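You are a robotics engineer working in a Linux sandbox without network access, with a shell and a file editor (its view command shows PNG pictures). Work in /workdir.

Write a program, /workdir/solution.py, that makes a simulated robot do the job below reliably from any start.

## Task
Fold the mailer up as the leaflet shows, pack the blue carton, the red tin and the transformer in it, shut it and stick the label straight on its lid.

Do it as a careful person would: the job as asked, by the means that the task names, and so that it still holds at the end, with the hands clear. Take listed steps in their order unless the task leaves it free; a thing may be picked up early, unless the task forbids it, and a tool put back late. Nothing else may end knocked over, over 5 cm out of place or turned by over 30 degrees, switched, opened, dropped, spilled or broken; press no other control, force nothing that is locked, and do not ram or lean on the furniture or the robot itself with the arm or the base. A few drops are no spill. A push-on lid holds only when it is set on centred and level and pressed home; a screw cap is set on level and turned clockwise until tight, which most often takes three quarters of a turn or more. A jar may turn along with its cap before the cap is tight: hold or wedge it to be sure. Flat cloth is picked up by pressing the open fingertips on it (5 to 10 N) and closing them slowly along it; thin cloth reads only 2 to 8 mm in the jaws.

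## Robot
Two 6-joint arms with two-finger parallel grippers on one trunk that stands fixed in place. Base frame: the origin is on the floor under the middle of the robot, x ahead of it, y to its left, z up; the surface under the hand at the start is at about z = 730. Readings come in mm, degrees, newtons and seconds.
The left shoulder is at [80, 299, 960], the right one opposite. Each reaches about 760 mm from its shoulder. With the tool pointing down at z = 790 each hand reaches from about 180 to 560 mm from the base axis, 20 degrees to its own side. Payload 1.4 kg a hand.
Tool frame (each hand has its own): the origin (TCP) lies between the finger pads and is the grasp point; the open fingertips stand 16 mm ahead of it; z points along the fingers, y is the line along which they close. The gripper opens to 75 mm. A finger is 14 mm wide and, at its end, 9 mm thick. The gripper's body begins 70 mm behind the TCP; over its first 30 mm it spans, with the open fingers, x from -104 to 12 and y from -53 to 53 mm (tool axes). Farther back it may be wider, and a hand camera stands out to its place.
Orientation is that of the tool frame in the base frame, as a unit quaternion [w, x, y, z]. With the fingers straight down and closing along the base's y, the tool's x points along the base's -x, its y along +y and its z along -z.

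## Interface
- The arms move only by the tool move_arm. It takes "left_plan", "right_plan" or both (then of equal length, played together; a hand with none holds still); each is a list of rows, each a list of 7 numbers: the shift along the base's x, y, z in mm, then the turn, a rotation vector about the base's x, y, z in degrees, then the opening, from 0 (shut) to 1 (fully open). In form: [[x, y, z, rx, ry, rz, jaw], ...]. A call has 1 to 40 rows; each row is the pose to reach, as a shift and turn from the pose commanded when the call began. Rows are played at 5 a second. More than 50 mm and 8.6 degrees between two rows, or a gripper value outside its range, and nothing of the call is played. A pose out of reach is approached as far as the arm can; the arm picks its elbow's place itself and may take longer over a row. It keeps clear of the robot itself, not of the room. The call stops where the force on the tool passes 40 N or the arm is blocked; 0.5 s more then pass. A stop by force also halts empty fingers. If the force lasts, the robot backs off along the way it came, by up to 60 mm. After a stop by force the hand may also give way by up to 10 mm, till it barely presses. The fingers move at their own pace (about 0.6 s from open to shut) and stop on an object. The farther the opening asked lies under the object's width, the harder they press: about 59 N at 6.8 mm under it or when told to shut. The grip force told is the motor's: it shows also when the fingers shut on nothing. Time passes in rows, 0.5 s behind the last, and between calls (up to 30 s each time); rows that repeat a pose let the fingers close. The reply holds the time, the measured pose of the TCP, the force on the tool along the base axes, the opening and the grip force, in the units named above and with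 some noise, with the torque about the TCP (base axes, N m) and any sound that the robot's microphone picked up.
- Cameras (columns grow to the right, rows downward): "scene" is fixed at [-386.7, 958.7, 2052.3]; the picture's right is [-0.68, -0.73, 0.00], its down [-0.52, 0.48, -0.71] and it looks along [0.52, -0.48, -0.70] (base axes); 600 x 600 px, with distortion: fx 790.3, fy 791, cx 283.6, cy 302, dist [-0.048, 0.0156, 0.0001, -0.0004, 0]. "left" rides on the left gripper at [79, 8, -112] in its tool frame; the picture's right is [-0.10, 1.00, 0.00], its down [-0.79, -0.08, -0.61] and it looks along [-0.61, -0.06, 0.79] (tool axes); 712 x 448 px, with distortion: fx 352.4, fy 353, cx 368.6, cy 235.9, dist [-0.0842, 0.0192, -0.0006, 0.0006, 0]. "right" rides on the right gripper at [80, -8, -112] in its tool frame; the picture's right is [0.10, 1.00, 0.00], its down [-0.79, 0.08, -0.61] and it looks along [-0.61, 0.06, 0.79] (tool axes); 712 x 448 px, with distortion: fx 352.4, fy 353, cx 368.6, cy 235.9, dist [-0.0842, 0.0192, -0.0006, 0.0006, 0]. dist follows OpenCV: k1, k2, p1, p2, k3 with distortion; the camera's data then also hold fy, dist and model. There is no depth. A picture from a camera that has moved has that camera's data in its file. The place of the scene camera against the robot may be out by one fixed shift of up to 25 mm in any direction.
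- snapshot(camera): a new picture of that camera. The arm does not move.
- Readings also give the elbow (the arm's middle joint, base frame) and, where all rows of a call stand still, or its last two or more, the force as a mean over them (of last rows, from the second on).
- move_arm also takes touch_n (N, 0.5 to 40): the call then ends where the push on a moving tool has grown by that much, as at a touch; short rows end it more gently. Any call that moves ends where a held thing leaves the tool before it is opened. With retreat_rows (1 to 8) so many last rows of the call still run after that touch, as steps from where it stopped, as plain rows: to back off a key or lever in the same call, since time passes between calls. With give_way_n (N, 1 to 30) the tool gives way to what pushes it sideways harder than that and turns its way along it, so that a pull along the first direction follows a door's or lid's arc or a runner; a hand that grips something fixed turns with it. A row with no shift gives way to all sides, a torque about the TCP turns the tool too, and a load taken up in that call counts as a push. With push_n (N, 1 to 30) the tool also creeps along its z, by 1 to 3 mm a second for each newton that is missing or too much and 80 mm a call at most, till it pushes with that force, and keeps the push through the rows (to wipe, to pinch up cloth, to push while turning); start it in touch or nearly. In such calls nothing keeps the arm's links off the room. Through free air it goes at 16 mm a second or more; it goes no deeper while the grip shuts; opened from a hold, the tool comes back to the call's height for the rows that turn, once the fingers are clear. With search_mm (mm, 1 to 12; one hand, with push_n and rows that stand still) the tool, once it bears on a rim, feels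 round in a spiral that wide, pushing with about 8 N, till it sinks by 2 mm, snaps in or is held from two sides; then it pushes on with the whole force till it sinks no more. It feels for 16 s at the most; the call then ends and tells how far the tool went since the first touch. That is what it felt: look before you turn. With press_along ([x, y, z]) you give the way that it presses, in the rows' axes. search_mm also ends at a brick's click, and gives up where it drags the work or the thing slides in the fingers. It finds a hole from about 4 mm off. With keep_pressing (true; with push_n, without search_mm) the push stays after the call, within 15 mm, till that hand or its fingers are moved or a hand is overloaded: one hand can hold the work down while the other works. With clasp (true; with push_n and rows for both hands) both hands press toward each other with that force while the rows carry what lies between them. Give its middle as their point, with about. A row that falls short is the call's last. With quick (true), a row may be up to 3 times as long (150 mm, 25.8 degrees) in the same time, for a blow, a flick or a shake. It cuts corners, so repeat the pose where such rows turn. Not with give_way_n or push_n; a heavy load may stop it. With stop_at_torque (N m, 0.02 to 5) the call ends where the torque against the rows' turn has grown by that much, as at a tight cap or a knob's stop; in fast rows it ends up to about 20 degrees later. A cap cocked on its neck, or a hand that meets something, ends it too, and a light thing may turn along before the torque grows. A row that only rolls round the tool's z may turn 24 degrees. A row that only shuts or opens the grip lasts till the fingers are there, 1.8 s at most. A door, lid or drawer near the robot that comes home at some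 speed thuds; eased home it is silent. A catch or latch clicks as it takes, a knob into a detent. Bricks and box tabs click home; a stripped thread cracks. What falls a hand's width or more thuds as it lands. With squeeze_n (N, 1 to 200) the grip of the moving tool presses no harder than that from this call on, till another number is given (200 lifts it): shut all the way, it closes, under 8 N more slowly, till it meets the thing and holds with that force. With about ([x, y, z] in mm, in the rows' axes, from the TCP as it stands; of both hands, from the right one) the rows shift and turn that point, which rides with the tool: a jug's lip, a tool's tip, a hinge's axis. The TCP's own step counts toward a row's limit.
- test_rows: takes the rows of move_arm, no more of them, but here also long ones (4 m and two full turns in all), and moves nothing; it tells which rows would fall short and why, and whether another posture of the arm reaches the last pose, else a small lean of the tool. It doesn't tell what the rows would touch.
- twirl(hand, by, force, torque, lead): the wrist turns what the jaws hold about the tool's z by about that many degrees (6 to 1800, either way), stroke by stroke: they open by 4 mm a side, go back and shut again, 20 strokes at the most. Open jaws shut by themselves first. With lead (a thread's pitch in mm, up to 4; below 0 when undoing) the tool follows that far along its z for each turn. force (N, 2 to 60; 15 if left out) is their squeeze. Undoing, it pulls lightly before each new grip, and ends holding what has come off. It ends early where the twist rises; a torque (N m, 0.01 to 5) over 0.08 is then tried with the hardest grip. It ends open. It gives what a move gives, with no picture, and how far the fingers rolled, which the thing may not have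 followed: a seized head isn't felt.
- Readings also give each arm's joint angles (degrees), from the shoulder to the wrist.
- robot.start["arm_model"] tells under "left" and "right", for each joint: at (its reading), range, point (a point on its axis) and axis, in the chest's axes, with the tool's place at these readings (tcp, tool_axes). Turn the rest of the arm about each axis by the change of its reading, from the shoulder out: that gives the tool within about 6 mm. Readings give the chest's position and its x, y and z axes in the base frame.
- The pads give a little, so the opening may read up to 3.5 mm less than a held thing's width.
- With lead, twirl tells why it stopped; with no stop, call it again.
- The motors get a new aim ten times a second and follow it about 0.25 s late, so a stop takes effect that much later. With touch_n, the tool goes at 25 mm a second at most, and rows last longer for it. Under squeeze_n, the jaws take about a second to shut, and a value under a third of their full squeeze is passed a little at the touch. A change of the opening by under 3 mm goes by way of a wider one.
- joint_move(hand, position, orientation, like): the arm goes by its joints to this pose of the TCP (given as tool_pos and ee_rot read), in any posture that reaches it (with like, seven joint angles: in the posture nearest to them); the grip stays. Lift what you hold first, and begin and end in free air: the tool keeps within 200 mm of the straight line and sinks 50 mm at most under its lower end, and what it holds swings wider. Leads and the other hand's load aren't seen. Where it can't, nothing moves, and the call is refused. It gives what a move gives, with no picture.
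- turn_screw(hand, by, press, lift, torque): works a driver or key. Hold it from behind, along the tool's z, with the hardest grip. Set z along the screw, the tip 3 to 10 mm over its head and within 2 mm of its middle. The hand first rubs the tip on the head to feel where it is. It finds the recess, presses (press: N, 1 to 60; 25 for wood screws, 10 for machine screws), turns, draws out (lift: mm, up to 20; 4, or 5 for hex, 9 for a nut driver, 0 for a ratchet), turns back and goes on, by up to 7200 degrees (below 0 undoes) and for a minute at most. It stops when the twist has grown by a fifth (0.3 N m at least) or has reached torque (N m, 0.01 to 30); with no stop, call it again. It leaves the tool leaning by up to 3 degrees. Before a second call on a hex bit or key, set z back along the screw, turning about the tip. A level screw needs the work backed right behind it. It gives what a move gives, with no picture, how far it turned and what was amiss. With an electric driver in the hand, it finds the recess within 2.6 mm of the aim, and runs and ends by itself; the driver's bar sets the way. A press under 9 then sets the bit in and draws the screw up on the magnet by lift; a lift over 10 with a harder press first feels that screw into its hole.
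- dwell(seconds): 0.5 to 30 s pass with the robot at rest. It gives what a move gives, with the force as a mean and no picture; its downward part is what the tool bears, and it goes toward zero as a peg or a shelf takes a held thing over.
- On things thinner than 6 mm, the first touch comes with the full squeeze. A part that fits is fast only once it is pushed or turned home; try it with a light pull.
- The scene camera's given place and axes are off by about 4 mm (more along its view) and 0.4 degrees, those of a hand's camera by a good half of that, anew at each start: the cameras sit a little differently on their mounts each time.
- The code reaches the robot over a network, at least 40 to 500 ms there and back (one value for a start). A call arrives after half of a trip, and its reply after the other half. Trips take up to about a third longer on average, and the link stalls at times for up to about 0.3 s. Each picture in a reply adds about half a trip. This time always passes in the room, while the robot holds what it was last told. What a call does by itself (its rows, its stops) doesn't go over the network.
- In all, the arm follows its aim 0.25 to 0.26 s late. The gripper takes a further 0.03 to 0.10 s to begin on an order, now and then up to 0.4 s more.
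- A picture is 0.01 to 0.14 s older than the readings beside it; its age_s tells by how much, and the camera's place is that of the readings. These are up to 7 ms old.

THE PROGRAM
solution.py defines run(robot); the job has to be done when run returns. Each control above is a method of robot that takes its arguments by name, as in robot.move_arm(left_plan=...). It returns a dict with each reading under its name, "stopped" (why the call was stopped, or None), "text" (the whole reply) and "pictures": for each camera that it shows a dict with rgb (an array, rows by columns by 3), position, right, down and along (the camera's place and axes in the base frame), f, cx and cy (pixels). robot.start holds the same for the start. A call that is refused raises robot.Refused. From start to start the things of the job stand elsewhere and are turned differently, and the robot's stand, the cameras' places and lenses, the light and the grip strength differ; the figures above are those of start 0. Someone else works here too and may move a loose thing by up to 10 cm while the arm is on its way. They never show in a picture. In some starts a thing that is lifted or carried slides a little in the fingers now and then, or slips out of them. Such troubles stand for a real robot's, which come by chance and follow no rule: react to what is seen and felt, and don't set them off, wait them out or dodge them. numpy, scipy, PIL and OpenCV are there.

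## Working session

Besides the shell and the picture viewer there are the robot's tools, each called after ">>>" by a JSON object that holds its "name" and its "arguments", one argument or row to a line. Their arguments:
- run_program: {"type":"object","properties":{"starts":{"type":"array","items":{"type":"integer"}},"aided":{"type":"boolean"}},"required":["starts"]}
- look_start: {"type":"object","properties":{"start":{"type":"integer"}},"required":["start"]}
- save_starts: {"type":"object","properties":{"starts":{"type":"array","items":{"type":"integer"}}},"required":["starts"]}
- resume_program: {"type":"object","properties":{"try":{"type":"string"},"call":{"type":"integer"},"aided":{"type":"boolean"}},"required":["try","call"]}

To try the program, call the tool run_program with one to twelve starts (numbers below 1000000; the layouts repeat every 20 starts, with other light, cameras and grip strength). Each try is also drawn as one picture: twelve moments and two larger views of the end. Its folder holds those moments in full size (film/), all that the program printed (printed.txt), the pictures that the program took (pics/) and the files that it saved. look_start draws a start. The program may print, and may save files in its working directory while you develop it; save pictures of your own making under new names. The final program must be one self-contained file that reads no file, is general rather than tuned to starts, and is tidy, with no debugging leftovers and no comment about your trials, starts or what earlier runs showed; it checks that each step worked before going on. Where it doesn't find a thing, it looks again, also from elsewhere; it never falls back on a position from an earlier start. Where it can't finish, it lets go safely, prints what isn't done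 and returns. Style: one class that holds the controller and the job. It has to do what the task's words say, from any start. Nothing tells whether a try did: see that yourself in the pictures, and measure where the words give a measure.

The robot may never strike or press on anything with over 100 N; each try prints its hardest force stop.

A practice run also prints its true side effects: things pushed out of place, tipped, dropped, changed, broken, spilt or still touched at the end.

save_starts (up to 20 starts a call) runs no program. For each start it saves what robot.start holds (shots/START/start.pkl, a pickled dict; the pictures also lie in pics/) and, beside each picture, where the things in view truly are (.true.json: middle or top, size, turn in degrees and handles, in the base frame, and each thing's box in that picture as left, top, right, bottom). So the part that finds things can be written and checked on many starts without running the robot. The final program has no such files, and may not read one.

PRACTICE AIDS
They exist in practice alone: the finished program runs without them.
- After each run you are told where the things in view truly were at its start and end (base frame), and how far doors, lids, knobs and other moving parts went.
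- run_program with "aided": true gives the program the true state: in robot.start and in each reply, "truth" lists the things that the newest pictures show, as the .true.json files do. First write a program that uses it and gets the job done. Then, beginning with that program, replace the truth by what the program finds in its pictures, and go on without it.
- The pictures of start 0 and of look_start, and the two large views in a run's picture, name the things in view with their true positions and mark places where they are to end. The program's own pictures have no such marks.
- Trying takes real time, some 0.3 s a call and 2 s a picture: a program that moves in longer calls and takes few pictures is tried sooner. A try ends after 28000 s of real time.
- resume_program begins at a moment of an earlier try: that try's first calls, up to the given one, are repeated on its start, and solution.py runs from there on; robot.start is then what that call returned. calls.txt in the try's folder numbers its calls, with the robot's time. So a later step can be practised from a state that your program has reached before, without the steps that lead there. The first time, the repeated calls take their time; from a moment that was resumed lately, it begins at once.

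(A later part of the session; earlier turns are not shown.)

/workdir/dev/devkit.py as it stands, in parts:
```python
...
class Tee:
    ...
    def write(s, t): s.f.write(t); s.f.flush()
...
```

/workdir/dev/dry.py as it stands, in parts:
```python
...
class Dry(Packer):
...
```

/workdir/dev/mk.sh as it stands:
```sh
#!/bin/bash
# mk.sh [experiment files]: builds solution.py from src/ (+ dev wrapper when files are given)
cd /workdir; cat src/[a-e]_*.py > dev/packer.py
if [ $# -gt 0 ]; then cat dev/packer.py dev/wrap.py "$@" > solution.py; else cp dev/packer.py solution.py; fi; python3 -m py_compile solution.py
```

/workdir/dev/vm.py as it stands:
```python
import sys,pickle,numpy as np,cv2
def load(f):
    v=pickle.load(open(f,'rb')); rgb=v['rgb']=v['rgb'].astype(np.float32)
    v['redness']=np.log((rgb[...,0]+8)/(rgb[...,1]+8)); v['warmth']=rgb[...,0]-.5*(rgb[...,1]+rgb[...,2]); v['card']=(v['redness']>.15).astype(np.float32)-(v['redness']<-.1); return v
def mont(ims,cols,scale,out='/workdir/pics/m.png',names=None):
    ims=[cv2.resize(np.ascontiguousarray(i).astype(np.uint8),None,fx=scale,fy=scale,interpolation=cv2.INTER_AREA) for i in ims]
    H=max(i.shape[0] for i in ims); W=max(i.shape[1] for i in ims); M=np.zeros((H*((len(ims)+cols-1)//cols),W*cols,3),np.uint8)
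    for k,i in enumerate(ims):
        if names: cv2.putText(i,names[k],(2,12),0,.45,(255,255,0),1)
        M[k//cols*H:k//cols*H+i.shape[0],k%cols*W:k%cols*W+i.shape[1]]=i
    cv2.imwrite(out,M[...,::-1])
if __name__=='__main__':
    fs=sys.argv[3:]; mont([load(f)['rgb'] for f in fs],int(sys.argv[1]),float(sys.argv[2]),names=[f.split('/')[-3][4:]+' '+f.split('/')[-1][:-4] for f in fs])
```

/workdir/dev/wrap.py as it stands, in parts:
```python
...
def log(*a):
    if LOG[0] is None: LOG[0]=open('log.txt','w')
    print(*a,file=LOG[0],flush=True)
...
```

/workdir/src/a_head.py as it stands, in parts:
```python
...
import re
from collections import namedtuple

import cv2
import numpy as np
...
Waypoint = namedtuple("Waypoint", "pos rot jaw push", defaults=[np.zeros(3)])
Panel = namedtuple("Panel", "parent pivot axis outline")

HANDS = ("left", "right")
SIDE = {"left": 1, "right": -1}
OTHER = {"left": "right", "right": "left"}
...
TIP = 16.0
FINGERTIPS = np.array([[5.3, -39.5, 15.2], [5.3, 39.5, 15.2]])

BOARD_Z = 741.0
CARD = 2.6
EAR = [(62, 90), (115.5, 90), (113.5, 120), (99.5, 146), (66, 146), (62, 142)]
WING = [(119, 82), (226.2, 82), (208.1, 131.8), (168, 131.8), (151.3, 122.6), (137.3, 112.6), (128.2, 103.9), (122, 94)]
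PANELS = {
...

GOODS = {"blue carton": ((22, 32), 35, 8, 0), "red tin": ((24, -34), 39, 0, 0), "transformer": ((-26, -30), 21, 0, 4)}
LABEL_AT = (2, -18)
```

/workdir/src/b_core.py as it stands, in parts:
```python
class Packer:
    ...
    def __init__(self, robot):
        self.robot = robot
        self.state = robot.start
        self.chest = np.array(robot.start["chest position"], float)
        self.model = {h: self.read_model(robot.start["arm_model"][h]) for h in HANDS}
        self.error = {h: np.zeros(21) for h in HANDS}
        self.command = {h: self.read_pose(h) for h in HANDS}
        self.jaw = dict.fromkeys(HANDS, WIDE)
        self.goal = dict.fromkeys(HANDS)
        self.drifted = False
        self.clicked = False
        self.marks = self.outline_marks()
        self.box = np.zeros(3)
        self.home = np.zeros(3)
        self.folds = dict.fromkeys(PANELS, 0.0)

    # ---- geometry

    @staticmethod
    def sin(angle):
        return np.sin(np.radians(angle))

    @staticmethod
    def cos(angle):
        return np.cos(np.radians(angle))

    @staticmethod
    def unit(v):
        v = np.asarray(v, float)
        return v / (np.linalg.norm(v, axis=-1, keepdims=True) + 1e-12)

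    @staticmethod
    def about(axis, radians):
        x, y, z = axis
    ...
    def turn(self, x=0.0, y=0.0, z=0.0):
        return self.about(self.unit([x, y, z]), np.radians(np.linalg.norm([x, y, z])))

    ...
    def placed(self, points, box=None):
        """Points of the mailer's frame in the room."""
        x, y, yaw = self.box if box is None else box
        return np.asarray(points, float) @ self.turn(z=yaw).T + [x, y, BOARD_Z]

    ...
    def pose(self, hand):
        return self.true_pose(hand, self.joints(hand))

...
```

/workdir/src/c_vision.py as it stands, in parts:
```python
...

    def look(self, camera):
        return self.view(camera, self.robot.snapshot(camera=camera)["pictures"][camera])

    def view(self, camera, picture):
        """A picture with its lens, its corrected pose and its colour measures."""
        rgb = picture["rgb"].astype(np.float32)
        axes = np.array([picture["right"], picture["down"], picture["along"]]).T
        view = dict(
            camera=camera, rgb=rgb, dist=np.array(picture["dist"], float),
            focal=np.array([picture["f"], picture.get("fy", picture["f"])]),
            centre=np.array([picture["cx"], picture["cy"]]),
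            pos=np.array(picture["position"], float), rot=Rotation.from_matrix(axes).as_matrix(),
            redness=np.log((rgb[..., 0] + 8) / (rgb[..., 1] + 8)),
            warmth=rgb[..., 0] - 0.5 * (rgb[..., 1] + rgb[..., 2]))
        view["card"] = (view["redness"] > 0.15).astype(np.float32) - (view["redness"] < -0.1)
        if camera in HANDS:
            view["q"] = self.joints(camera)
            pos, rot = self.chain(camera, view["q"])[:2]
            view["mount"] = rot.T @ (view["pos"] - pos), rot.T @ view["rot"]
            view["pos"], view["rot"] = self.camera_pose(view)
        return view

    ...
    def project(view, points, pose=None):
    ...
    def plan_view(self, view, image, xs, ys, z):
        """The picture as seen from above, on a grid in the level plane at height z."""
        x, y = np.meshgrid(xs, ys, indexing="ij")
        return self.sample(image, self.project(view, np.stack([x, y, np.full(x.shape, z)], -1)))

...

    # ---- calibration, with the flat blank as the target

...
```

```bash
cd /workdir; python3 - <<'E'
p='src/a_head.py'; s=open(p).read()
s=s[:s.index('GOODS = {')]
s=s.replace('from collections import namedtuple\n','from collections import namedtuple\nfrom itertools import product\n')
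s=s.replace('Panel = namedtuple("Panel", "parent pivot axis outline")\n','''Panel = namedtuple("Panel", "parent pivot axis outline")
Part = namedtuple("Part", "colour layer corners")
Good = namedtuple("Good", "parts half_size slot pitch offset")
''')
s=s.replace('''FINGERTIPS = np.array([[5.3, -39.5, 15.2], [5.3, 39.5, 15.2]])
''','''FINGERTIPS = np.array([[5.3, -39.5, 15.2], [5.3, 39.5, 15.2]])
# Spheres (x, y, z, radius) in the tool's frame: one finger, counted from its pad, and the rest of the hand.
FINGER = np.array([(3, 4, 12, 4), (-3, 4, 12, 4), (1, 6, -6, 6), (-16, 6, -6, 6), (-3, 9, -30, 9), (-40, 9, -32, 9), (-75, 11, -55, 11)])
HAND = np.array([*product((-84, -46, -8), (-33, 0, 33), [-86], [25]), (-44, 0, -125, 34), (-44, 0, -166, 34),
                 (50, 0, -112, 12), (88, 0, -127, 20)])
''')
s+='''# What stands around the board, as boxes in the frame of the flat mailer: side bench, label feeder and leaflet.
FURNITURE = [((-500, 378, -50), (325, 900, 138)), ((-400, 490, 0), (300, 900, 450)), ((146, -335, 0), (266, -215, 75)),
             *(((300 + 0.7 * z, -330, -11), (560, 195, z + 20)) for z in range(0, 241, 30))]
SHELF = (-500, -900, 790), (168, 900, 875)

GOODS = {
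    "blue carton": Good([Part("blue", 0, list(product((-28, 28), (-28, 28), (-11, 11)))),
                         Part("grey", 1, list(product((-27, 27), (-27, 11), [11])))], (28, 28, 11), (22, 32), 35, 8),
    "red tin": Good([Part("red", 0, [(25 * np.cos(a), 25 * np.sin(a), z) for a in np.arange(0, 6.28, 0.26) for z in (4, 10)])],
                    (25, 25, 10), (24, -34), 39, 0),
    "transformer": Good([Part("yellow", 0, list(product((-13, 13), (8, 16.5), (-8, 8)))),
                         Part("yellow", 0, list(product((-13, 13), (-16.5, -8), (-8, 8)))),
                         Part("grey", 0, list(product((-22, 22), (-8, 8), (-11, 11))))], (22, 17, 11), (-26, -30), 21, 0)}
LABEL = [Part("white", 0, list(product((-45, 45), (-35, 35), [0])))]
LABEL_AT = (2, -18)

'''
open(p,'w').write(s)
p='src/c_vision.py'; s=open(p).read()
s=s.replace('''        rgb = picture["rgb"].astype(np.float32)
        axes =''','''        rgb = (picture["rgb"] * self.balance[camera]).astype(np.float32)
        axes =''')
s=s.replace('''    def look(self, camera):''','''    @staticmethod
    def white_balance(rgb):
        """The gains that give the green mat its usual colour."""
        ratios = np.log((rgb[:200] + 8.0) / (rgb[:200, :, 1:2] + 8.0)).reshape(-1, 3)
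        mat = np.median(ratios[ratios[:, 0] < np.percentile(ratios[:, 0], 6) + 0.08], 0)
        return np.exp(np.clip([-0.21, 0, -0.11] - mat, -0.12, 0.12))

    def look(self, camera):''')
s=s.replace('''(view["redness"] > 0.15).astype(np.float32) - (view["redness"] < -0.1)''','''(view["redness"] > 0.14).astype(np.float32) - (view["redness"] < -0.1)''')
s=s.replace('''    # ---- calibration, with''','''    # ---- seeing the goods and the label

    @staticmethod
    def colour(view, name):
        """From -1 to 1, how much each pixel looks like a colour."""
        if name not in view:
            red, green, blue = np.log(view["rgb"] + 8).transpose(2, 0, 1)
            grey = np.minimum(0.13 - np.abs(red - green - 0.03), 0.16 - np.abs(blue - green + 0.04))
            if name == "white":
                mat = np.median(green[view["card"] < 0]) if (view["card"] < 0).any() else 4.6
                grey = np.minimum(grey, green - mat - 0.25)
            margin = {"blue": np.minimum(blue - green - 0.25, blue - red - 0.5), "grey": 2 * grey, "white": 2 * grey,
                      "red": np.minimum(red - green - 0.6, blue - green + 0.3),
                      "yellow": np.minimum(green - blue - 0.75, green - red + 0.4)}[name]
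            size = 9 if name == "white" else 5
            share = cv2.morphologyEx(np.clip(margin / 0.1, -1, 1), cv2.MORPH_CLOSE, np.ones((size, size), np.uint8))
            view[name] = cv2.GaussianBlur(share, (0, 0), 0.7) * (0.6 if name == "grey" else 1)
        return view[name]

    def spot(self, view, colour, z, near, reach):
        """The middle of the largest patch of a colour around a place, or None."""
        xs, ys = (np.arange(-reach, reach, 2.0) + middle for middle in near[:2])
        plan = (self.plan_view(view, self.colour(view, colour), xs, ys, z) > 0.3).astype(np.uint8)
        plan[xs > self.home[0] + 370] = 0
        plan[:, ys > self.home[1] + 410] = 0
        plan = cv2.morphologyEx(plan, cv2.MORPH_OPEN, np.ones((4, 4), np.uint8))
        count, _, stats, middles = cv2.connectedComponentsWithStats(plan)
        if count < 2 or stats[1:, cv2.CC_STAT_AREA].max() < 50:
            return None
        j, i = middles[1 + stats[1:, cv2.CC_STAT_AREA].argmax()]
        return np.array([xs[0] + 2 * i, ys[0] + 2 * j, z])

    def attitude(self, pose):
        """The orientation in a thing's pose: x, y, z, yaw, and its tip about the room's x and y."""
        return self.turn(pose[4], pose[5]) @ self.turn(z=pose[3])

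    def agreement(self, view, parts, pose):
        """The sum over a thing's drawn pixels of how well their colours agree with the view, and their weight."""
        rot = self.attitude(pose)
        solids = [(part, part.corners @ rot.T + pose[:3]) for part in parts]
        solids.sort(key=lambda solid: (solid[0].layer, -np.linalg.norm(solid[1].mean(0) - view["pos"])))
        shapes = [self.project(view, corners) for _, corners in solids]
        low, high = (np.clip(end, 0, view["card"].shape[::-1]).astype(int) for end in (
            np.vstack(shapes).min(0) - 1, np.vstack(shapes).max(0) + 2))
        if min(high - low) < 3:
            return 0.0, 0.0
        drawn, weight = np.zeros((2, *(high - low)[::-1]), np.float32)
        for (part, _), pixels in zip(solids, shapes):
            fine = np.zeros(3 * np.array(drawn.shape), np.float32)
            cv2.fillConvexPoly(fine, cv2.convexHull(np.round(24 * (pixels - low) + 8).astype(np.int32)), 1, shift=3)
            cover = cv2.resize(fine, drawn.shape[::-1], interpolation=cv2.INTER_AREA)
            drawn += cover * (self.colour(view, part.colour)[low[1]:high[1], low[0]:high[0]] - drawn)
            weight += cover * ((0.6 if part.colour == "grey" else 1) - weight)
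        return drawn.sum(), weight.sum()

    def fit_thing(self, views, parts, pose, spread, yaws=(0,)):
        """The pose near a given one in which a thing's drawing agrees best with the views, and how well, up to 1."""
        random, spread = np.random.default_rng(0), np.array(spread, float)
        weight = np.array([0, 0, 1, 0, 1, 1]) / (spread + 1e-6)

        def cost(trial):
            return 4 * np.sum(((trial - pose) * weight) ** 2) - sum(self.agreement(v, parts, trial)[0] for v in views)

        def refine(mean, spread, rounds, count):
            for _ in range(rounds):
                best = np.array(sorted(mean + spread * random.standard_normal((count, 6)), key=cost)[:count // 5])
                mean, spread = best.mean(0), 0.6 * spread + 0.4 * np.sqrt(np.mean((best - mean) ** 2, 0))
            return mean

        rough = min((refine(pose + [0, 0, 0, yaw, 0, 0], spread, 5, 25) for yaw in yaws), key=cost)
        found = refine(rough, 0.6 * spread, 16, 40)
        score, weight_of_pixels = np.transpose([self.agreement(v, parts, found) for v in views])
        return found, np.min(score / (weight_of_pixels + 100))

    # ---- calibration, with''')
open(p,'w').write(s)
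p='src/b_core.py'; s=open(p).read()
s=s.replace('''        self.marks = self''','''        self.balance = {h: self.white_balance(robot.start["pictures"][h]["rgb"]) for h in HANDS} | {"scene": np.ones(3)}
        self.goods = {}
        self.marks = self''')
open(p,'w').write(s)
E
dev/mk.sh; cat > dev/g2.py <<'E'
import sys,glob,time; sys.path.insert(0,'/workdir/dev')
from dry import *
import vm
def load(f,d):
    v=vm.load(f); rgb=v['rgb']=(v['rgb']*d.balance[v['camera']]).astype(np.float32); v['redness']=np.log((rgb[...,0]+8)/(rgb[...,1]+8)); v['card']=(v['redness']>.14).astype(np.float32)-(v['redness']<-.1); return v
def one(n):
    d=Dry(n); out=[]; V=[load(f,d) for f in sorted(glob.glob('/workdir/runs/088_start%d/views/*.pkl'%n))]; d.home=V[0]['home']
    for name,g in GOODS.items():
        t=V[-1]['T'][name]; p=np.array(t['centre'])+[*V[0]['offs'][:2],0]
        S=[d.spot(v,g.parts[0].colour,754,d.placed([100,200,0]),330) for v in V[:4]]
        vis=[i for i,v in enumerate(V[:4]) if (lambda u:60<u[0]<650 and 30<u[1]<175)(d.project(v,p))]
        s='%d %s spots %s vis %s'%(n,name[:4],[None if x is None else int(np.linalg.norm((x-p)[:2])) for x in S],vis)
        if vis and S[vis[0]] is not None:
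            t0=time.time(); x,q=d.fit_thing([V[i] for i in vis[:2]],g.parts,np.r_[S[vis[0]][:2],752,0,0,0],(8,8,3,12,5,5),{'b':range(0,360,30),'r':(0,),'t':range(0,180,30)}[name[0]])
            s+=' err %s yaw %.0f tip %s (true %d) q %.2f %.1fs'%(x[:3]-p,(x[3]-t['yaw']+45)%90-45,x[4:],t['tilt'],q,time.time()-t0)
        out.append(s)
    t=V[-1]['T']['label']; p=np.array(t['centre'])+[*V[0]['offs'][:2],0]; R=[v for v in V[4:-2] if v['camera']=='right']
    S=[d.spot(v,'white',816,d.placed([168,-275,0]),110) for v in R]
    x,q=d.fit_thing(R[-2:],LABEL,np.r_[S[-1],0,0,0],(4,4,3,4,0,0)); out.append('%d label %s err %s yaw %.1f q %.2f'%(n,[int(np.linalg.norm(x-p)) for x in S],x[:3]-p,x[3]-t['yaw']-90,q))
    return out
if __name__=='__main__':
    from multiprocessing import Pool
    for o in Pool(2).map(one,[2,5,11,13,18,0]): print('\n'.join(o))
    print(np.array([[np.log(Dry(n).balance[h][0])*100 for n in range(20)] for h in HANDS]).astype(int))
E
OMP_NUM_THREADS=1 python3 dev/g2.py
```

```text
2 blue spots [17, 15, 9, 19] vis [1, 2] err [3.9 1.8 0.9] yaw -0 tip [ 0.7 -2.9] (true 0) q 0.78 10.3s
2 red  spots [1, 3, 12, None] vis []
2 tran spots [None, 9, 9, 10] vis [2] err [ 6.8  0.2 -2.7] yaw 0 tip [3.2 2.5] (true 0) q 0.71 3.1s
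2 label [3, 3, 3] err [-1.1 -1.4  2.3] yaw -0.3 q 0.97
5 blue spots [19, 14, 14, None] vis []
5 red  spots [5, 5, 6, 3] vis [1, 2] err [ 0.4  1.9 -1.4] yaw -12 tip [-0.4  2.4] (true 0) q 0.57 1.9s
5 tran spots [10, 10, 10, None] vis []
5 label [1, 3] err [ 0.7 -1.7 -2.9] yaw 0.3 q 0.98
11 blue spots [32, 18, 17, 20] vis []
11 red  spots [4, 7, 13, None] vis []
11 tran spots [14, 16, None, 15] vis [1, 2] err [ 0.6  2.5 -1.6] yaw 1 tip [4.5 0.1] (true 0) q 0.39 7.1s
11 label [4, 3] err [-0.6 -0.1  1.6] yaw 0.5 q 0.97
13 blue spots [19, 19, 21, 22] vis []
13 red  spots [4, 3, 6, 2] vis [1, 2] err [ 0.3  1.7 -2. ] yaw 17 tip [0.  2.5] (true 0) q 0.61 1.8s
13 tran spots [10, None, None, None] vis [0, 3] err [ 2.9 -0.2 -2.3] yaw -1 tip [-1.1 -2.6] (true 0) q 0.57 5.6s
13 label [2, 1] err [-1.1 -1.9  1. ] yaw 0.1 q 0.98
18 blue spots [29, 18, 1, 32] vis [1, 2] err [ 7.1 -1.3  1.1] yaw -1 tip [ 2.  -2.8] (true 0) q 0.68 8.5s
18 red  spots [9, 2, 8, 10] vis [1, 2] err [ 3.9 -1.6 -1.1] yaw 17 tip [0.2 2.1] (true 0) q 0.72 1.5s
18 tran spots [None, 9, 8, 11] vis [2] err [ 3.4 -3.4  1.3] yaw -3 tip [-1.6  0.5] (true 0) q 0.68 2.2s
18 label [6] err [-1.4 -4.1  7.3] yaw 0.2 q 0.98
0 blue spots [23, 19, 22, 19] vis [1, 2] err [3.2 2.  1. ] yaw 1 tip [ 1.2 -3.3] (true 0) q 0.48 7.4s
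0 red  spots [6, 16, 8, 5] vis [0, 2] err [ 0.8 -1.3  1.7] yaw -5 tip [-1.6  1.5] (true 0) q 0.63 1.6s
0 tran spots [None, 8, 8, 10] vis [2] err [ 6.8  1.6 -2.5] yaw 3 tip [2.2 5.1] (true 0) q 0.69 2.3s
0 label [2] err [-2.  -3.7 -1.1] yaw 0.9 q 0.98
[[ 4 -1  1 -2  0 -3  0  2  2 -4 -3  7 -2 -4  2  0 -2  1  1 -5]
 [ 0 -1  3  1  1 -3 11  0  0 -2  0  6  0  4  3  0  0  0  4  0]]
```

```bash
cd /workdir; ls; wc -l src/*.py dev/*.py; cat src/a_head.py
```

```text
__pycache__
dev
pics
runs
shots
solution.py
src
start0
    76 src/a_head.py
   327 src/b_core.py
   370 src/c_vision.py
   397 src/d_fold.py
   117 src/e_pack.py
    32 dev/base.py
   460 dev/core.py
   432 dev/devkit.py
   432 dev/devkit_last.py
   877 dev/devkit_old.py
    70 dev/dry.py
    18 dev/e1.py
    31 dev/e10.py
    18 dev/e11.py
    15 dev/e12.py
    18 dev/e13.py
    23 dev/e14.py
    20 dev/e15.py
    24 dev/e16.py
    13 dev/e17.py
     6 dev/e18.py
     7 dev/e19.py
    22 dev/e2.py
    14 dev/e20.py
     3 dev/e21.py
     9 dev/e22.py
     4 dev/e23.py
     3 dev/e24.py
    12 dev/e25.py
    22 dev/e26.py
    19 dev/e3.py
    21 dev/e4.py
    20 dev/e5.py
    27 dev/e6.py
    23 dev/e7.py
    26 dev/e8.py
    29 dev/e9.py
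    14 dev/g1.py
    24 dev/g2.py
    60 dev/geo.py
    34 dev/kin.py
    12 dev/mont.py
     6 dev/off.py
     5 dev/offl.py
    18 dev/p1.py
    12 dev/p10.py
     9 dev/p11.py
    20 dev/p12.py
    38 dev/p13.py
    16 dev/p14.py
    17 dev/p15.py
    16 dev/p16.py
    18 dev/p17.py
    12 dev/p18.py
    11 dev/p2.py
    11 dev/p3.py
    10 dev/p4.py
     8 dev/p5.py
     7 dev/p6.py
    15 dev/p7.py
     9 dev/p8.py
    14 dev/p9.py
  1287 dev/packer.py
   217 dev/plan.py
    28 dev/tri.py
     5 dev/truthy.py
    69 dev/vis.py
    13 dev/vm.py
   102 dev/wrap.py
    12 dev/x_data.py
  6186 total
"""Folds a roll-end mailer, packs three goods in it, shuts it and sticks the label on its lid.

Lengths are in mm, angles in degrees, forces in N. The mailer's frame has its origin under the middle
of the floor panel, x toward the lid and y to the left. A fold angle is 0 where the card lies flat.
"""
import re
from collections import namedtuple
from itertools import product

import cv2
import numpy as np
from scipy.optimize import least_squares
from scipy.spatial.transform import Rotation

Waypoint = namedtuple("Waypoint", "pos rot jaw push", defaults=[np.zeros(3)])
Panel = namedtuple("Panel", "parent pivot axis outline")
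Part = namedtuple("Part", "colour layer corners")
Good = namedtuple("Good", "parts half_size slot pitch offset")

HANDS = ("left", "right")
SIDE = {"left": 1, "right": -1}
OTHER = {"left": "right", "right": "left"}
JOINTS = [0, 1, 3, 4, 5, 6]
STIFFNESS = np.array([290, 300, 320, 16, 15.5, 9])
DOWN = np.diag([-1.0, 1.0, -1.0])
WIDE = 75.0
TIP = 16.0
FINGERTIPS = np.array([[5.3, -39.5, 15.2], [5.3, 39.5, 15.2]])
# Spheres (x, y, z, radius) in the tool's frame: one finger, counted from its pad, and the rest of the hand.
FINGER = np.array([(3, 4, 12, 4), (-3, 4, 12, 4), (1, 6, -6, 6), (-16, 6, -6, 6), (-3, 9, -30, 9), (-40, 9, -32, 9), (-75, 11, -55, 11)])
HAND = np.array([*product((-84, -46, -8), (-33, 0, 33), [-86], [25]), (-44, 0, -125, 34), (-44, 0, -166, 34),
                 (50, 0, -112, 12), (88, 0, -127, 20)])

BOARD_Z = 741.0
CARD = 2.6
EAR = [(62, 90), (115.5, 90), (113.5, 120), (99.5, 146), (66, 146), (62, 142)]
WING = [(119, 82), (226.2, 82), (208.1, 131.8), (168, 131.8), (151.3, 122.6), (137.3, 112.6), (128.2, 103.9), (122, 94)]
PANELS = {
    "floor": Panel(None, None, None, [(-59, -93), (59, -93), (59, 93), (-59, 93)]),
    "front": Panel("floor", (-59, 0), (0, 1, 0), [(-117.5, -90), (-59, -90), (-59, 90), (-117.5, 90)]),
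    "back": Panel("floor", (59, 0), (0, -1, 0), [(59, -90), (117.5, -90), (117.5, 90), (59, 90)]),
    "lid": Panel("back", (117.5, 0), (0, -1, 0), [(117.5, -82), (232, -82), (232, 82), (117.5, 82)]),
    "flap": Panel("lid", (232, 0), (0, -1, 0), [
        (232, -78), (265, -78), (274, -75), (281, -69), (284, -60), (284, 60), (281, 69), (274, 75), (265, 78), (232, 78)]),
    **{f"{hand} {name}": Panel(parent.format(hand), (0, side * outline[0][1]), (side, 0, 0), np.multiply(outline, [1, side]))
       for hand, side in SIDE.items() for name, parent, outline in (
           ("front ear", "front", np.multiply(EAR, [-1, 1])),
           ("back ear", "back", EAR),
           ("wing", "lid", WING),
           ("outer", "floor", [(-60.5, 93), (60.5, 93), (60.5, 151.5), (-60.5, 151.5)]),
           ("top", "{} outer", [(-56.7, 151.5), (56.7, 151.5), (56.4, 158.5), (-56.4, 158.5)]),
           ("inner", "{} top", [(-56.4, 158.5), (56.4, 158.5), (53.7, 215.6), (-53.7, 215.6)]))}}

# For each ear: the jaws' opening at first, and the tool's pitch, lean and yaw at -8, 40, 90 and 150 degrees of its sweep.
EAR_SWEEP = {
    "right back ear": (70, ((20, -60, 68), (2, -60, 60), (-19, -50, 82), (-24, -48, 90))),
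    "right front ear": (34, ((-16, -48, 86), (-18, -52, 90), (-3, -52, 80), (5, -52, 76))),
    "left back ear": (50, ((12, 21, 84), (15, 27, 86), (-10, 32, 82), (-30, 35, 70))),
    "left front ear": (34, ((-17, 32, 76), (-20, 33, 82), (-10, 35, 86), (1, 36, 87)))}

# What stands around the board, as boxes in the frame of the flat mailer: side bench, label feeder and leaflet.
FURNITURE = [((-500, 378, -50), (325, 900, 138)), ((-400, 490, 0), (300, 900, 450)), ((146, -335, 0), (266, -215, 75)),
             *(((300 + 0.7 * z, -330, -11), (560, 195, z + 20)) for z in range(0, 241, 30))]
SHELF = (-500, -900, 790), (168, 900, 875)

GOODS = {
    "blue carton": Good([Part("blue", 0, list(product((-28, 28), (-28, 28), (-11, 11)))),
                         Part("grey", 1, list(product((-27, 27), (-27, 11), [11])))], (28, 28, 11), (22, 32), 35, 8),
    "red tin": Good([Part("red", 0, [(25 * np.cos(a), 25 * np.sin(a), z) for a in np.arange(0, 6.28, 0.26) for z in (4, 10)])],
                    (25, 25, 10), (24, -34), 39, 0),
    "transformer": Good([Part("yellow", 0, list(product((-13, 13), (8, 16.5), (-8, 8)))),
                         Part("yellow", 0, list(product((-13, 13), (-16.5, -8), (-8, 8)))),
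                         Part("grey", 0, list(product((-22, 22), (-8, 8), (-11, 11))))], (22, 17, 11), (-26, -30), 21, 0)}
LABEL = [Part("white", 0, list(product((-45, 45), (-35, 35), [0])))]
LABEL_AT = (2, -18)
```

```bash
cd /workdir; cat src/b_core.py
```

```text
class Packer:
    """The controller of both arms and the job."""

    class Failed(Exception):
        """A step of the job could not be done."""

    def __init__(self, robot):
        self.robot = robot
        self.state = robot.start
        self.chest = np.array(robot.start["chest position"], float)
        self.model = {h: self.read_model(robot.start["arm_model"][h]) for h in HANDS}
        self.error = {h: np.zeros(21) for h in HANDS}
        self.command = {h: self.read_pose(h) for h in HANDS}
        self.jaw = dict.fromkeys(HANDS, WIDE)
        self.goal = dict.fromkeys(HANDS)
        self.drifted = False
        self.clicked = False
        self.balance = {h: self.white_balance(robot.start["pictures"][h]["rgb"]) for h in HANDS} | {"scene": np.ones(3)}
        self.goods = {}
        self.marks = self.outline_marks()
        self.box = np.zeros(3)
        self.home = np.zeros(3)
        self.folds = dict.fromkeys(PANELS, 0.0)

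    # ---- geometry

    @staticmethod
    def sin(angle):
        return np.sin(np.radians(angle))

    @staticmethod
    def cos(angle):
        return np.cos(np.radians(angle))

    @staticmethod
    def unit(v):
        v = np.asarray(v, float)
        return v / (np.linalg.norm(v, axis=-1, keepdims=True) + 1e-12)

    @staticmethod
    def about(axis, radians):
        x, y, z = axis
        k = np.array([[0, -z, y], [z, 0, -x], [-y, x, 0]])
        return np.eye(3) + np.sin(radians) * k + (1 - np.cos(radians)) * k @ k

    def turn(self, x=0.0, y=0.0, z=0.0):
        return self.about(self.unit([x, y, z]), np.radians(np.linalg.norm([x, y, z])))

    @staticmethod
    def turn_between(a, b):
        """The rotation vector that takes orientation a to b."""
        return Rotation.from_matrix(b @ a.T).as_rotvec(degrees=True)

    def tilt(self, pitch, lean, yaw):
        """The tool pointing down, turned by yaw, then its rear end leant toward +y and pitched toward +x."""
        return self.turn(y=pitch) @ self.turn(x=-lean) @ self.turn(z=yaw) @ DOWN

    def blend(self, start, end, share):
        return self.turn(*(np.clip(share, 0, 1) * self.turn_between(start, end))) @ start

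    # ---- the mailer's shape

    def frames(self, folds):
        """Each panel's turn and shift in the mailer's frame."""
        frames = {"floor": (np.eye(3), np.zeros(3))}
        for name, panel in PANELS.items():
            if panel.parent:
                rot, shift = frames[panel.parent]
                fold = self.about(panel.axis, np.radians(folds.get(name, 0)))
                pivot = np.array([*panel.pivot, CARD / 2])
                frames[name] = rot @ fold, rot @ (pivot - fold @ pivot) + shift
        return frames

    def on(self, panel, folds, point, lying="floor"):
        """Where a point of the flat blank is at these folds, with one panel lying on the board."""
        frames = self.frames(folds)
        (rot, shift), (base, origin) = frames[panel], frames[lying]
        return (rot @ point + shift - origin) @ base

    def normal(self, panel, folds):
        """The direction in which a panel folds on."""
        return self.frames(folds)[panel][0][:, 2]

    def placed(self, points, box=None):
        """Points of the mailer's frame in the room."""
        x, y, yaw = self.box if box is None else box
        return np.asarray(points, float) @ self.turn(z=yaw).T + [x, y, BOARD_Z]

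    def local(self, points):
        """Points of the room in the mailer's frame."""
        return (points - self.placed([0, 0, 0])) @ self.turn(z=self.box[2])

    # ---- the arms' kinematics

    def read_model(self, model):
        return dict(
            at=np.radians(model["at"])[JOINTS], range=np.radians(model["range"])[JOINTS],
            point=np.array(model["point"])[JOINTS] + self.chest,
            axis=self.unit(np.array(model["axis"])[JOINTS]), tcp=np.array(model["tcp"]) + self.chest,
            axes=Rotation.from_matrix(np.array(model["tool_axes"]).T).as_matrix())

    def read_pose(self, hand):
        w, x, y, z = self.state[hand + "_ee_rot"]
        return np.array(self.state[hand + "_tool_pos"], float), Rotation.from_quat([x, y, z, w]).as_matrix()

    def chain(self, hand, q):
        """The tool's pose and each joint's point and axis at these angles."""
        model = self.model[hand]
        rot, shift, points, axes = np.eye(3), np.zeros(3), [], []
        for point, axis, angle in zip(model["point"], model["axis"], q - model["at"]):
            point, axis = rot @ point + shift, rot @ axis
            step = self.about(axis, angle)
            rot, shift = step @ rot, step @ (shift - point) + point
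            points.append(point)
            axes.append(axis)
        return rot @ model["tcp"] + shift, rot @ model["axes"], np.array(points), np.array(axes)

    def limits(self, hand, margin):
        return self.model[hand]["range"] + np.radians([margin, -margin])

    def solve(self, hand, pos, rot, q, offset=0.0, margin=0.0):
        """Joint angles for a pose, searched from q, and what is left of the error."""
        limits = self.limits(hand, margin)
        for _ in range(60):
            p, r, points, axes = self.chain(hand, q + offset)
            miss = np.r_[pos - p, np.radians(self.turn_between(r, rot)) * 200]
            if np.linalg.norm(miss) < 0.03:
                break
            jac = np.vstack([np.cross(axes, p - points).T, 200 * axes.T])
            free = ~(((q <= limits[:, 0]) & (jac.T @ miss < 0)) | ((q >= limits[:, 1]) & (jac.T @ miss > 0)))
            jac = jac * free
            step = np.linalg.solve(jac.T @ jac + 25 * np.eye(6), jac.T @ miss)
            q = np.clip(q + step * 0.3 / max(0.3, np.abs(step).max()), limits[:, 0], limits[:, 1])
        return q, np.linalg.norm(miss)

    def joints(self, hand):
        q = np.radians(self.state[hand + "_joint angles"])[JOINTS]
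        return self.solve(hand, *self.read_pose(hand), q)[0]

    def true_pose(self, hand, q, error=None):
        """Where the tool really is at these joint readings.

        The error holds the joints' offsets, the shift and lean of the arm's base, the shift and turn
        of the camera on its mount, and the shift of the fingertips."""
        error = self.error[hand] if error is None else error
        pos, rot = self.chain(hand, q + np.radians(error[:6]))[:2]
        base, lean = self.model[hand]["point"][0], self.turn(*error[9:12])
        return lean @ (pos + rot @ error[18:21] - base) + base + error[6:9], lean @ rot

    def true_joints(self, hand, pos, rot, q):
        """The joint readings at which the tool really has this pose, and the miss."""
        error = self.error[hand]
        base, lean = self.model[hand]["point"][0], self.turn(*error[9:12])
        pos = lean.T @ (pos - rot @ error[18:21] - base - error[6:9]) + base
        return self.solve(hand, pos, lean.T @ rot, q, np.radians(error[:6]), margin=1.5)

    def pose(self, hand):
        return self.true_pose(hand, self.joints(hand))

    def aim(self, hand):
        """The true pose that the hand is now commanded to."""
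        return self.true_pose(hand, self.solve(hand, *self.command[hand], self.joints(hand))[0])

    def fingertip(self, hand, on_tool=(0, 0, TIP)):
        """Where a point of the tool is, in the mailer's frame."""
        pos, rot = self.pose(hand)
        return self.local(pos + rot @ on_tool)

    def room_in_joints(self, hand, pos, rot):
        """How far the joints stay from their ends at this pose; below zero where it is out of reach."""
        q, miss = self.true_joints(hand, pos, rot, self.model[hand]["at"])
        limits = self.model[hand]["range"]
        room = np.degrees(np.r_[q - limits[:, 0], limits[:, 1] - q, q[2] - np.radians(21)]).min()
        return room if miss < 0.5 else -miss

    def width(self, hand):
        return self.state[hand + "_width"]

    # ---- motion

    def at(self, point, rot, jaw=0.0, on_tool=(0, 0, TIP), push=(0, 0, 0)):
        """The waypoint that puts a point of the tool at a point of the mailer's frame, pushing as told."""
        yaw = self.turn(z=self.box[2])
        return Waypoint(self.placed(point) - yaw @ rot @ on_tool, yaw @ rot, jaw, yaw @ push)

    @staticmethod
    def moved(waypoint, shift=(0, 0, 0), back=0.0):
        """The waypoint shifted in the room and drawn back along the fingers."""
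        return waypoint._replace(pos=waypoint.pos + shift - back * waypoint.rot[:, 2])

    def go(self, hand, path, **options):
        self.move({hand: path}, **options)

    def both(self, path_of, **options):
        self.move({hand: path_of(hand) for hand in HANDS}, **options)

    def move(self, paths, step=35.0, hold=0, **options):
        """Takes one hand or both through lists of waypoints, and then holds still for some rows."""
        last = {h: self.goal[h] or Waypoint(*self.aim(h), self.jaw[h]) for h in paths}
        joints = {h: self.joints(h) for h in paths}
        rows = []
        for k in range(max(map(len, paths.values()))):
            goal = {h: Waypoint(*path[min(k, len(path) - 1)]) for h, path in paths.items()}
            swings = {h: self.swing(h, last[h], goal[h], joints[h]) for h in paths}
            count = int(np.ceil(max(max(
                np.linalg.norm(goal[h].pos - last[h].pos) / step, swings[h][0] / 7,
                np.linalg.norm(goal[h].push - last[h].push) / 4, 0.5) for h in paths)))
            for share in np.arange(1, count + 1) / count:
                row = {}
                for h in paths:
                    pos = last[h].pos + share * (goal[h].pos - last[h].pos)
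                    push = last[h].push + share * (goal[h].push - last[h].push)
                    joints[h], miss = self.true_joints(h, pos, swings[h][1](share), joints[h])
                    if miss > 40:
                        raise self.Failed(f"the {h} hand cannot reach {np.round(pos)}")
                    row[h] = Waypoint(*self.chain(h, self.braced(h, joints[h], push))[:2], goal[h].jaw)
                rows.append(row)
            last = goal
        self.goal.update(last)
        self.play(rows + rows[-1:] * hold, **options)

    def swing(self, hand, start, goal, q):
        """How far the tool turns between two waypoints, and its orientation on the way.

        A wide turn follows the joints, so that the wrist takes the way round that it can."""
        turn = np.linalg.norm(self.turn_between(start.rot, goal.rot))
        if turn < 60:
            return turn, lambda share: self.blend(start.rot, goal.rot, share)
        end = self.true_joints(hand, goal.pos, goal.rot, self.model[hand]["at"])[0]

        def between(share):
            return self.true_pose(hand, q + share * (end - q))[1] if share < 1 else goal.rot

        return 10 * max(np.linalg.norm(self.turn_between(between(k / 10), between((k + 1) / 10)))
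                        for k in range(10)), between

    def braced(self, hand, q, push):
        """The joint command under which the soft joints stay at q while the fingertips push."""
        pos, rot, points, axes = self.chain(hand, q)
        q = q + np.cross(axes, pos + TIP * rot[:, 2] - points) @ push / 1000 / STIFFNESS
        return np.clip(q, *self.limits(hand, 1.0).T)

    def spaced(self, rows):
        """The rows, with more between them where a step would be longer than the robot takes."""
        last, spaced = {h: Waypoint(*self.command[h], 0) for h in HANDS}, []
        for row in rows:
            count = int(max(max(np.linalg.norm(w.pos - last[h].pos) / 48,
                                np.linalg.norm(self.turn_between(last[h].rot, w.rot)) / 8.4) for h, w in row.items())) + 1
            spaced += [{h: Waypoint(last[h].pos + share * (w.pos - last[h].pos), self.blend(last[h].rot, w.rot, share), w.jaw)
                        for h, w in row.items()} for share in np.arange(1, count + 1) / count]
            last.update(row)
        return spaced

    def play(self, rows, **options):
        """Plays rows of commanded poses, and goes on where card leaving the jaws has cut a call short."""
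        cuts = 0
        while rows:
            rows = self.spaced(rows)
            part = rows[:40]
            self.state = self.robot.move_arm(**options, **{
                h + "_plan": [[float(v) for v in (*(row[h].pos - self.command[h][0]),
                                                  *self.turn_between(self.command[h][1], row[h].rot), row[h].jaw / WIDE)]
                              for row in part] for h in part[0]})
            self.clicked |= "click" in self.state["text"]
            stopped = self.state["stopped"] or ("out of reach" in self.state["text"] and "a pose was out of reach")
            if not stopped:
                for h, last in part[-1].items():
                    self.command[h], self.jaw[h] = last[:2], last.jaw
                rows = rows[40:]
                continue
            named = re.search(r"row (\d+)", self.state["text"])
            still = {h: Waypoint(*self.command[h], self.jaw[h]) for h in HANDS}
            rows = [{**still, **row} for row in rows[(int(named.group(1)) if named else len(part)) - 1:]]
            for h in HANDS:
                self.command[h], self.jaw[h] = self.read_pose(h), rows[0][h].jaw
            self.drifted, cuts = True, cuts + 1
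            if "left the tool" not in stopped or cuts > 4:
                self.goal = dict.fromkeys(HANDS)
                raise self.Failed(stopped)

    def wait(self, seconds):
        self.state = self.robot.dwell(seconds=seconds)
        self.clicked |= "click" in self.state["text"]

    def resync(self):
        """After a stop, tells the robot anew which poses its free hands are commanded to."""
        for hand in HANDS * self.drifted:
            pos, rot = self.command[hand]
            try:
                self.state = self.robot.joint_move(
                    hand=hand, position=pos.tolist(), orientation=np.roll(Rotation.from_matrix(rot).as_quat(), 1).tolist(),
                    like=self.state[hand + "_joint angles"])
            except self.robot.Refused:
                return
        self.drifted = False

    def settle(self, hand, goal, tolerance=0.6, tries=3):
        """Goes to a waypoint in free air, takes out what the soft joints leave of the way, and tells how much."""
        self.go(hand, [goal], hold=1)
        for _ in range(tries):
            now, aim = self.pose(hand), self.aim(hand)
            if np.linalg.norm(goal.pos - now[0]) < tolerance:
                break
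            self.go(hand, [(aim[0] + 0.8 * (goal.pos - now[0]), aim[1], goal.jaw)], hold=1)
        return self.aim(hand)[0] - goal.pos

    def here(self, hand, jaw=None):
        return Waypoint(*self.pose(hand), self.jaw[hand] if jaw is None else jaw)

    def parked(self, hand):
        return Waypoint(np.array([270.0, SIDE[hand] * 340 + 50, 1000.0]), DOWN, self.jaw[hand])

    def via(self, hand, rot, jaw=0.0):
        """The way to a new orientation: a wide turn is made upright and well beside the mailer."""
        def upright(r):
            return self.about(self.unit(np.cross(r[:, 2], [0, 0, -1])), np.arccos(np.clip(-r[2, 2], -1, 1))) @ r

        now, then = upright(self.aim(hand)[1]), upright(rot)
        if np.linalg.norm(self.turn_between(now, then)) < 50:
            return []
        beside = self.placed([0, SIDE[hand] * 245, 165])
        return [Waypoint(beside, now, jaw), Waypoint(beside, then, jaw)]

    def reach(self, hand, path, **options):
        self.go(hand, self.via(hand, path[0].rot, path[0].jaw) + path, **options)
```

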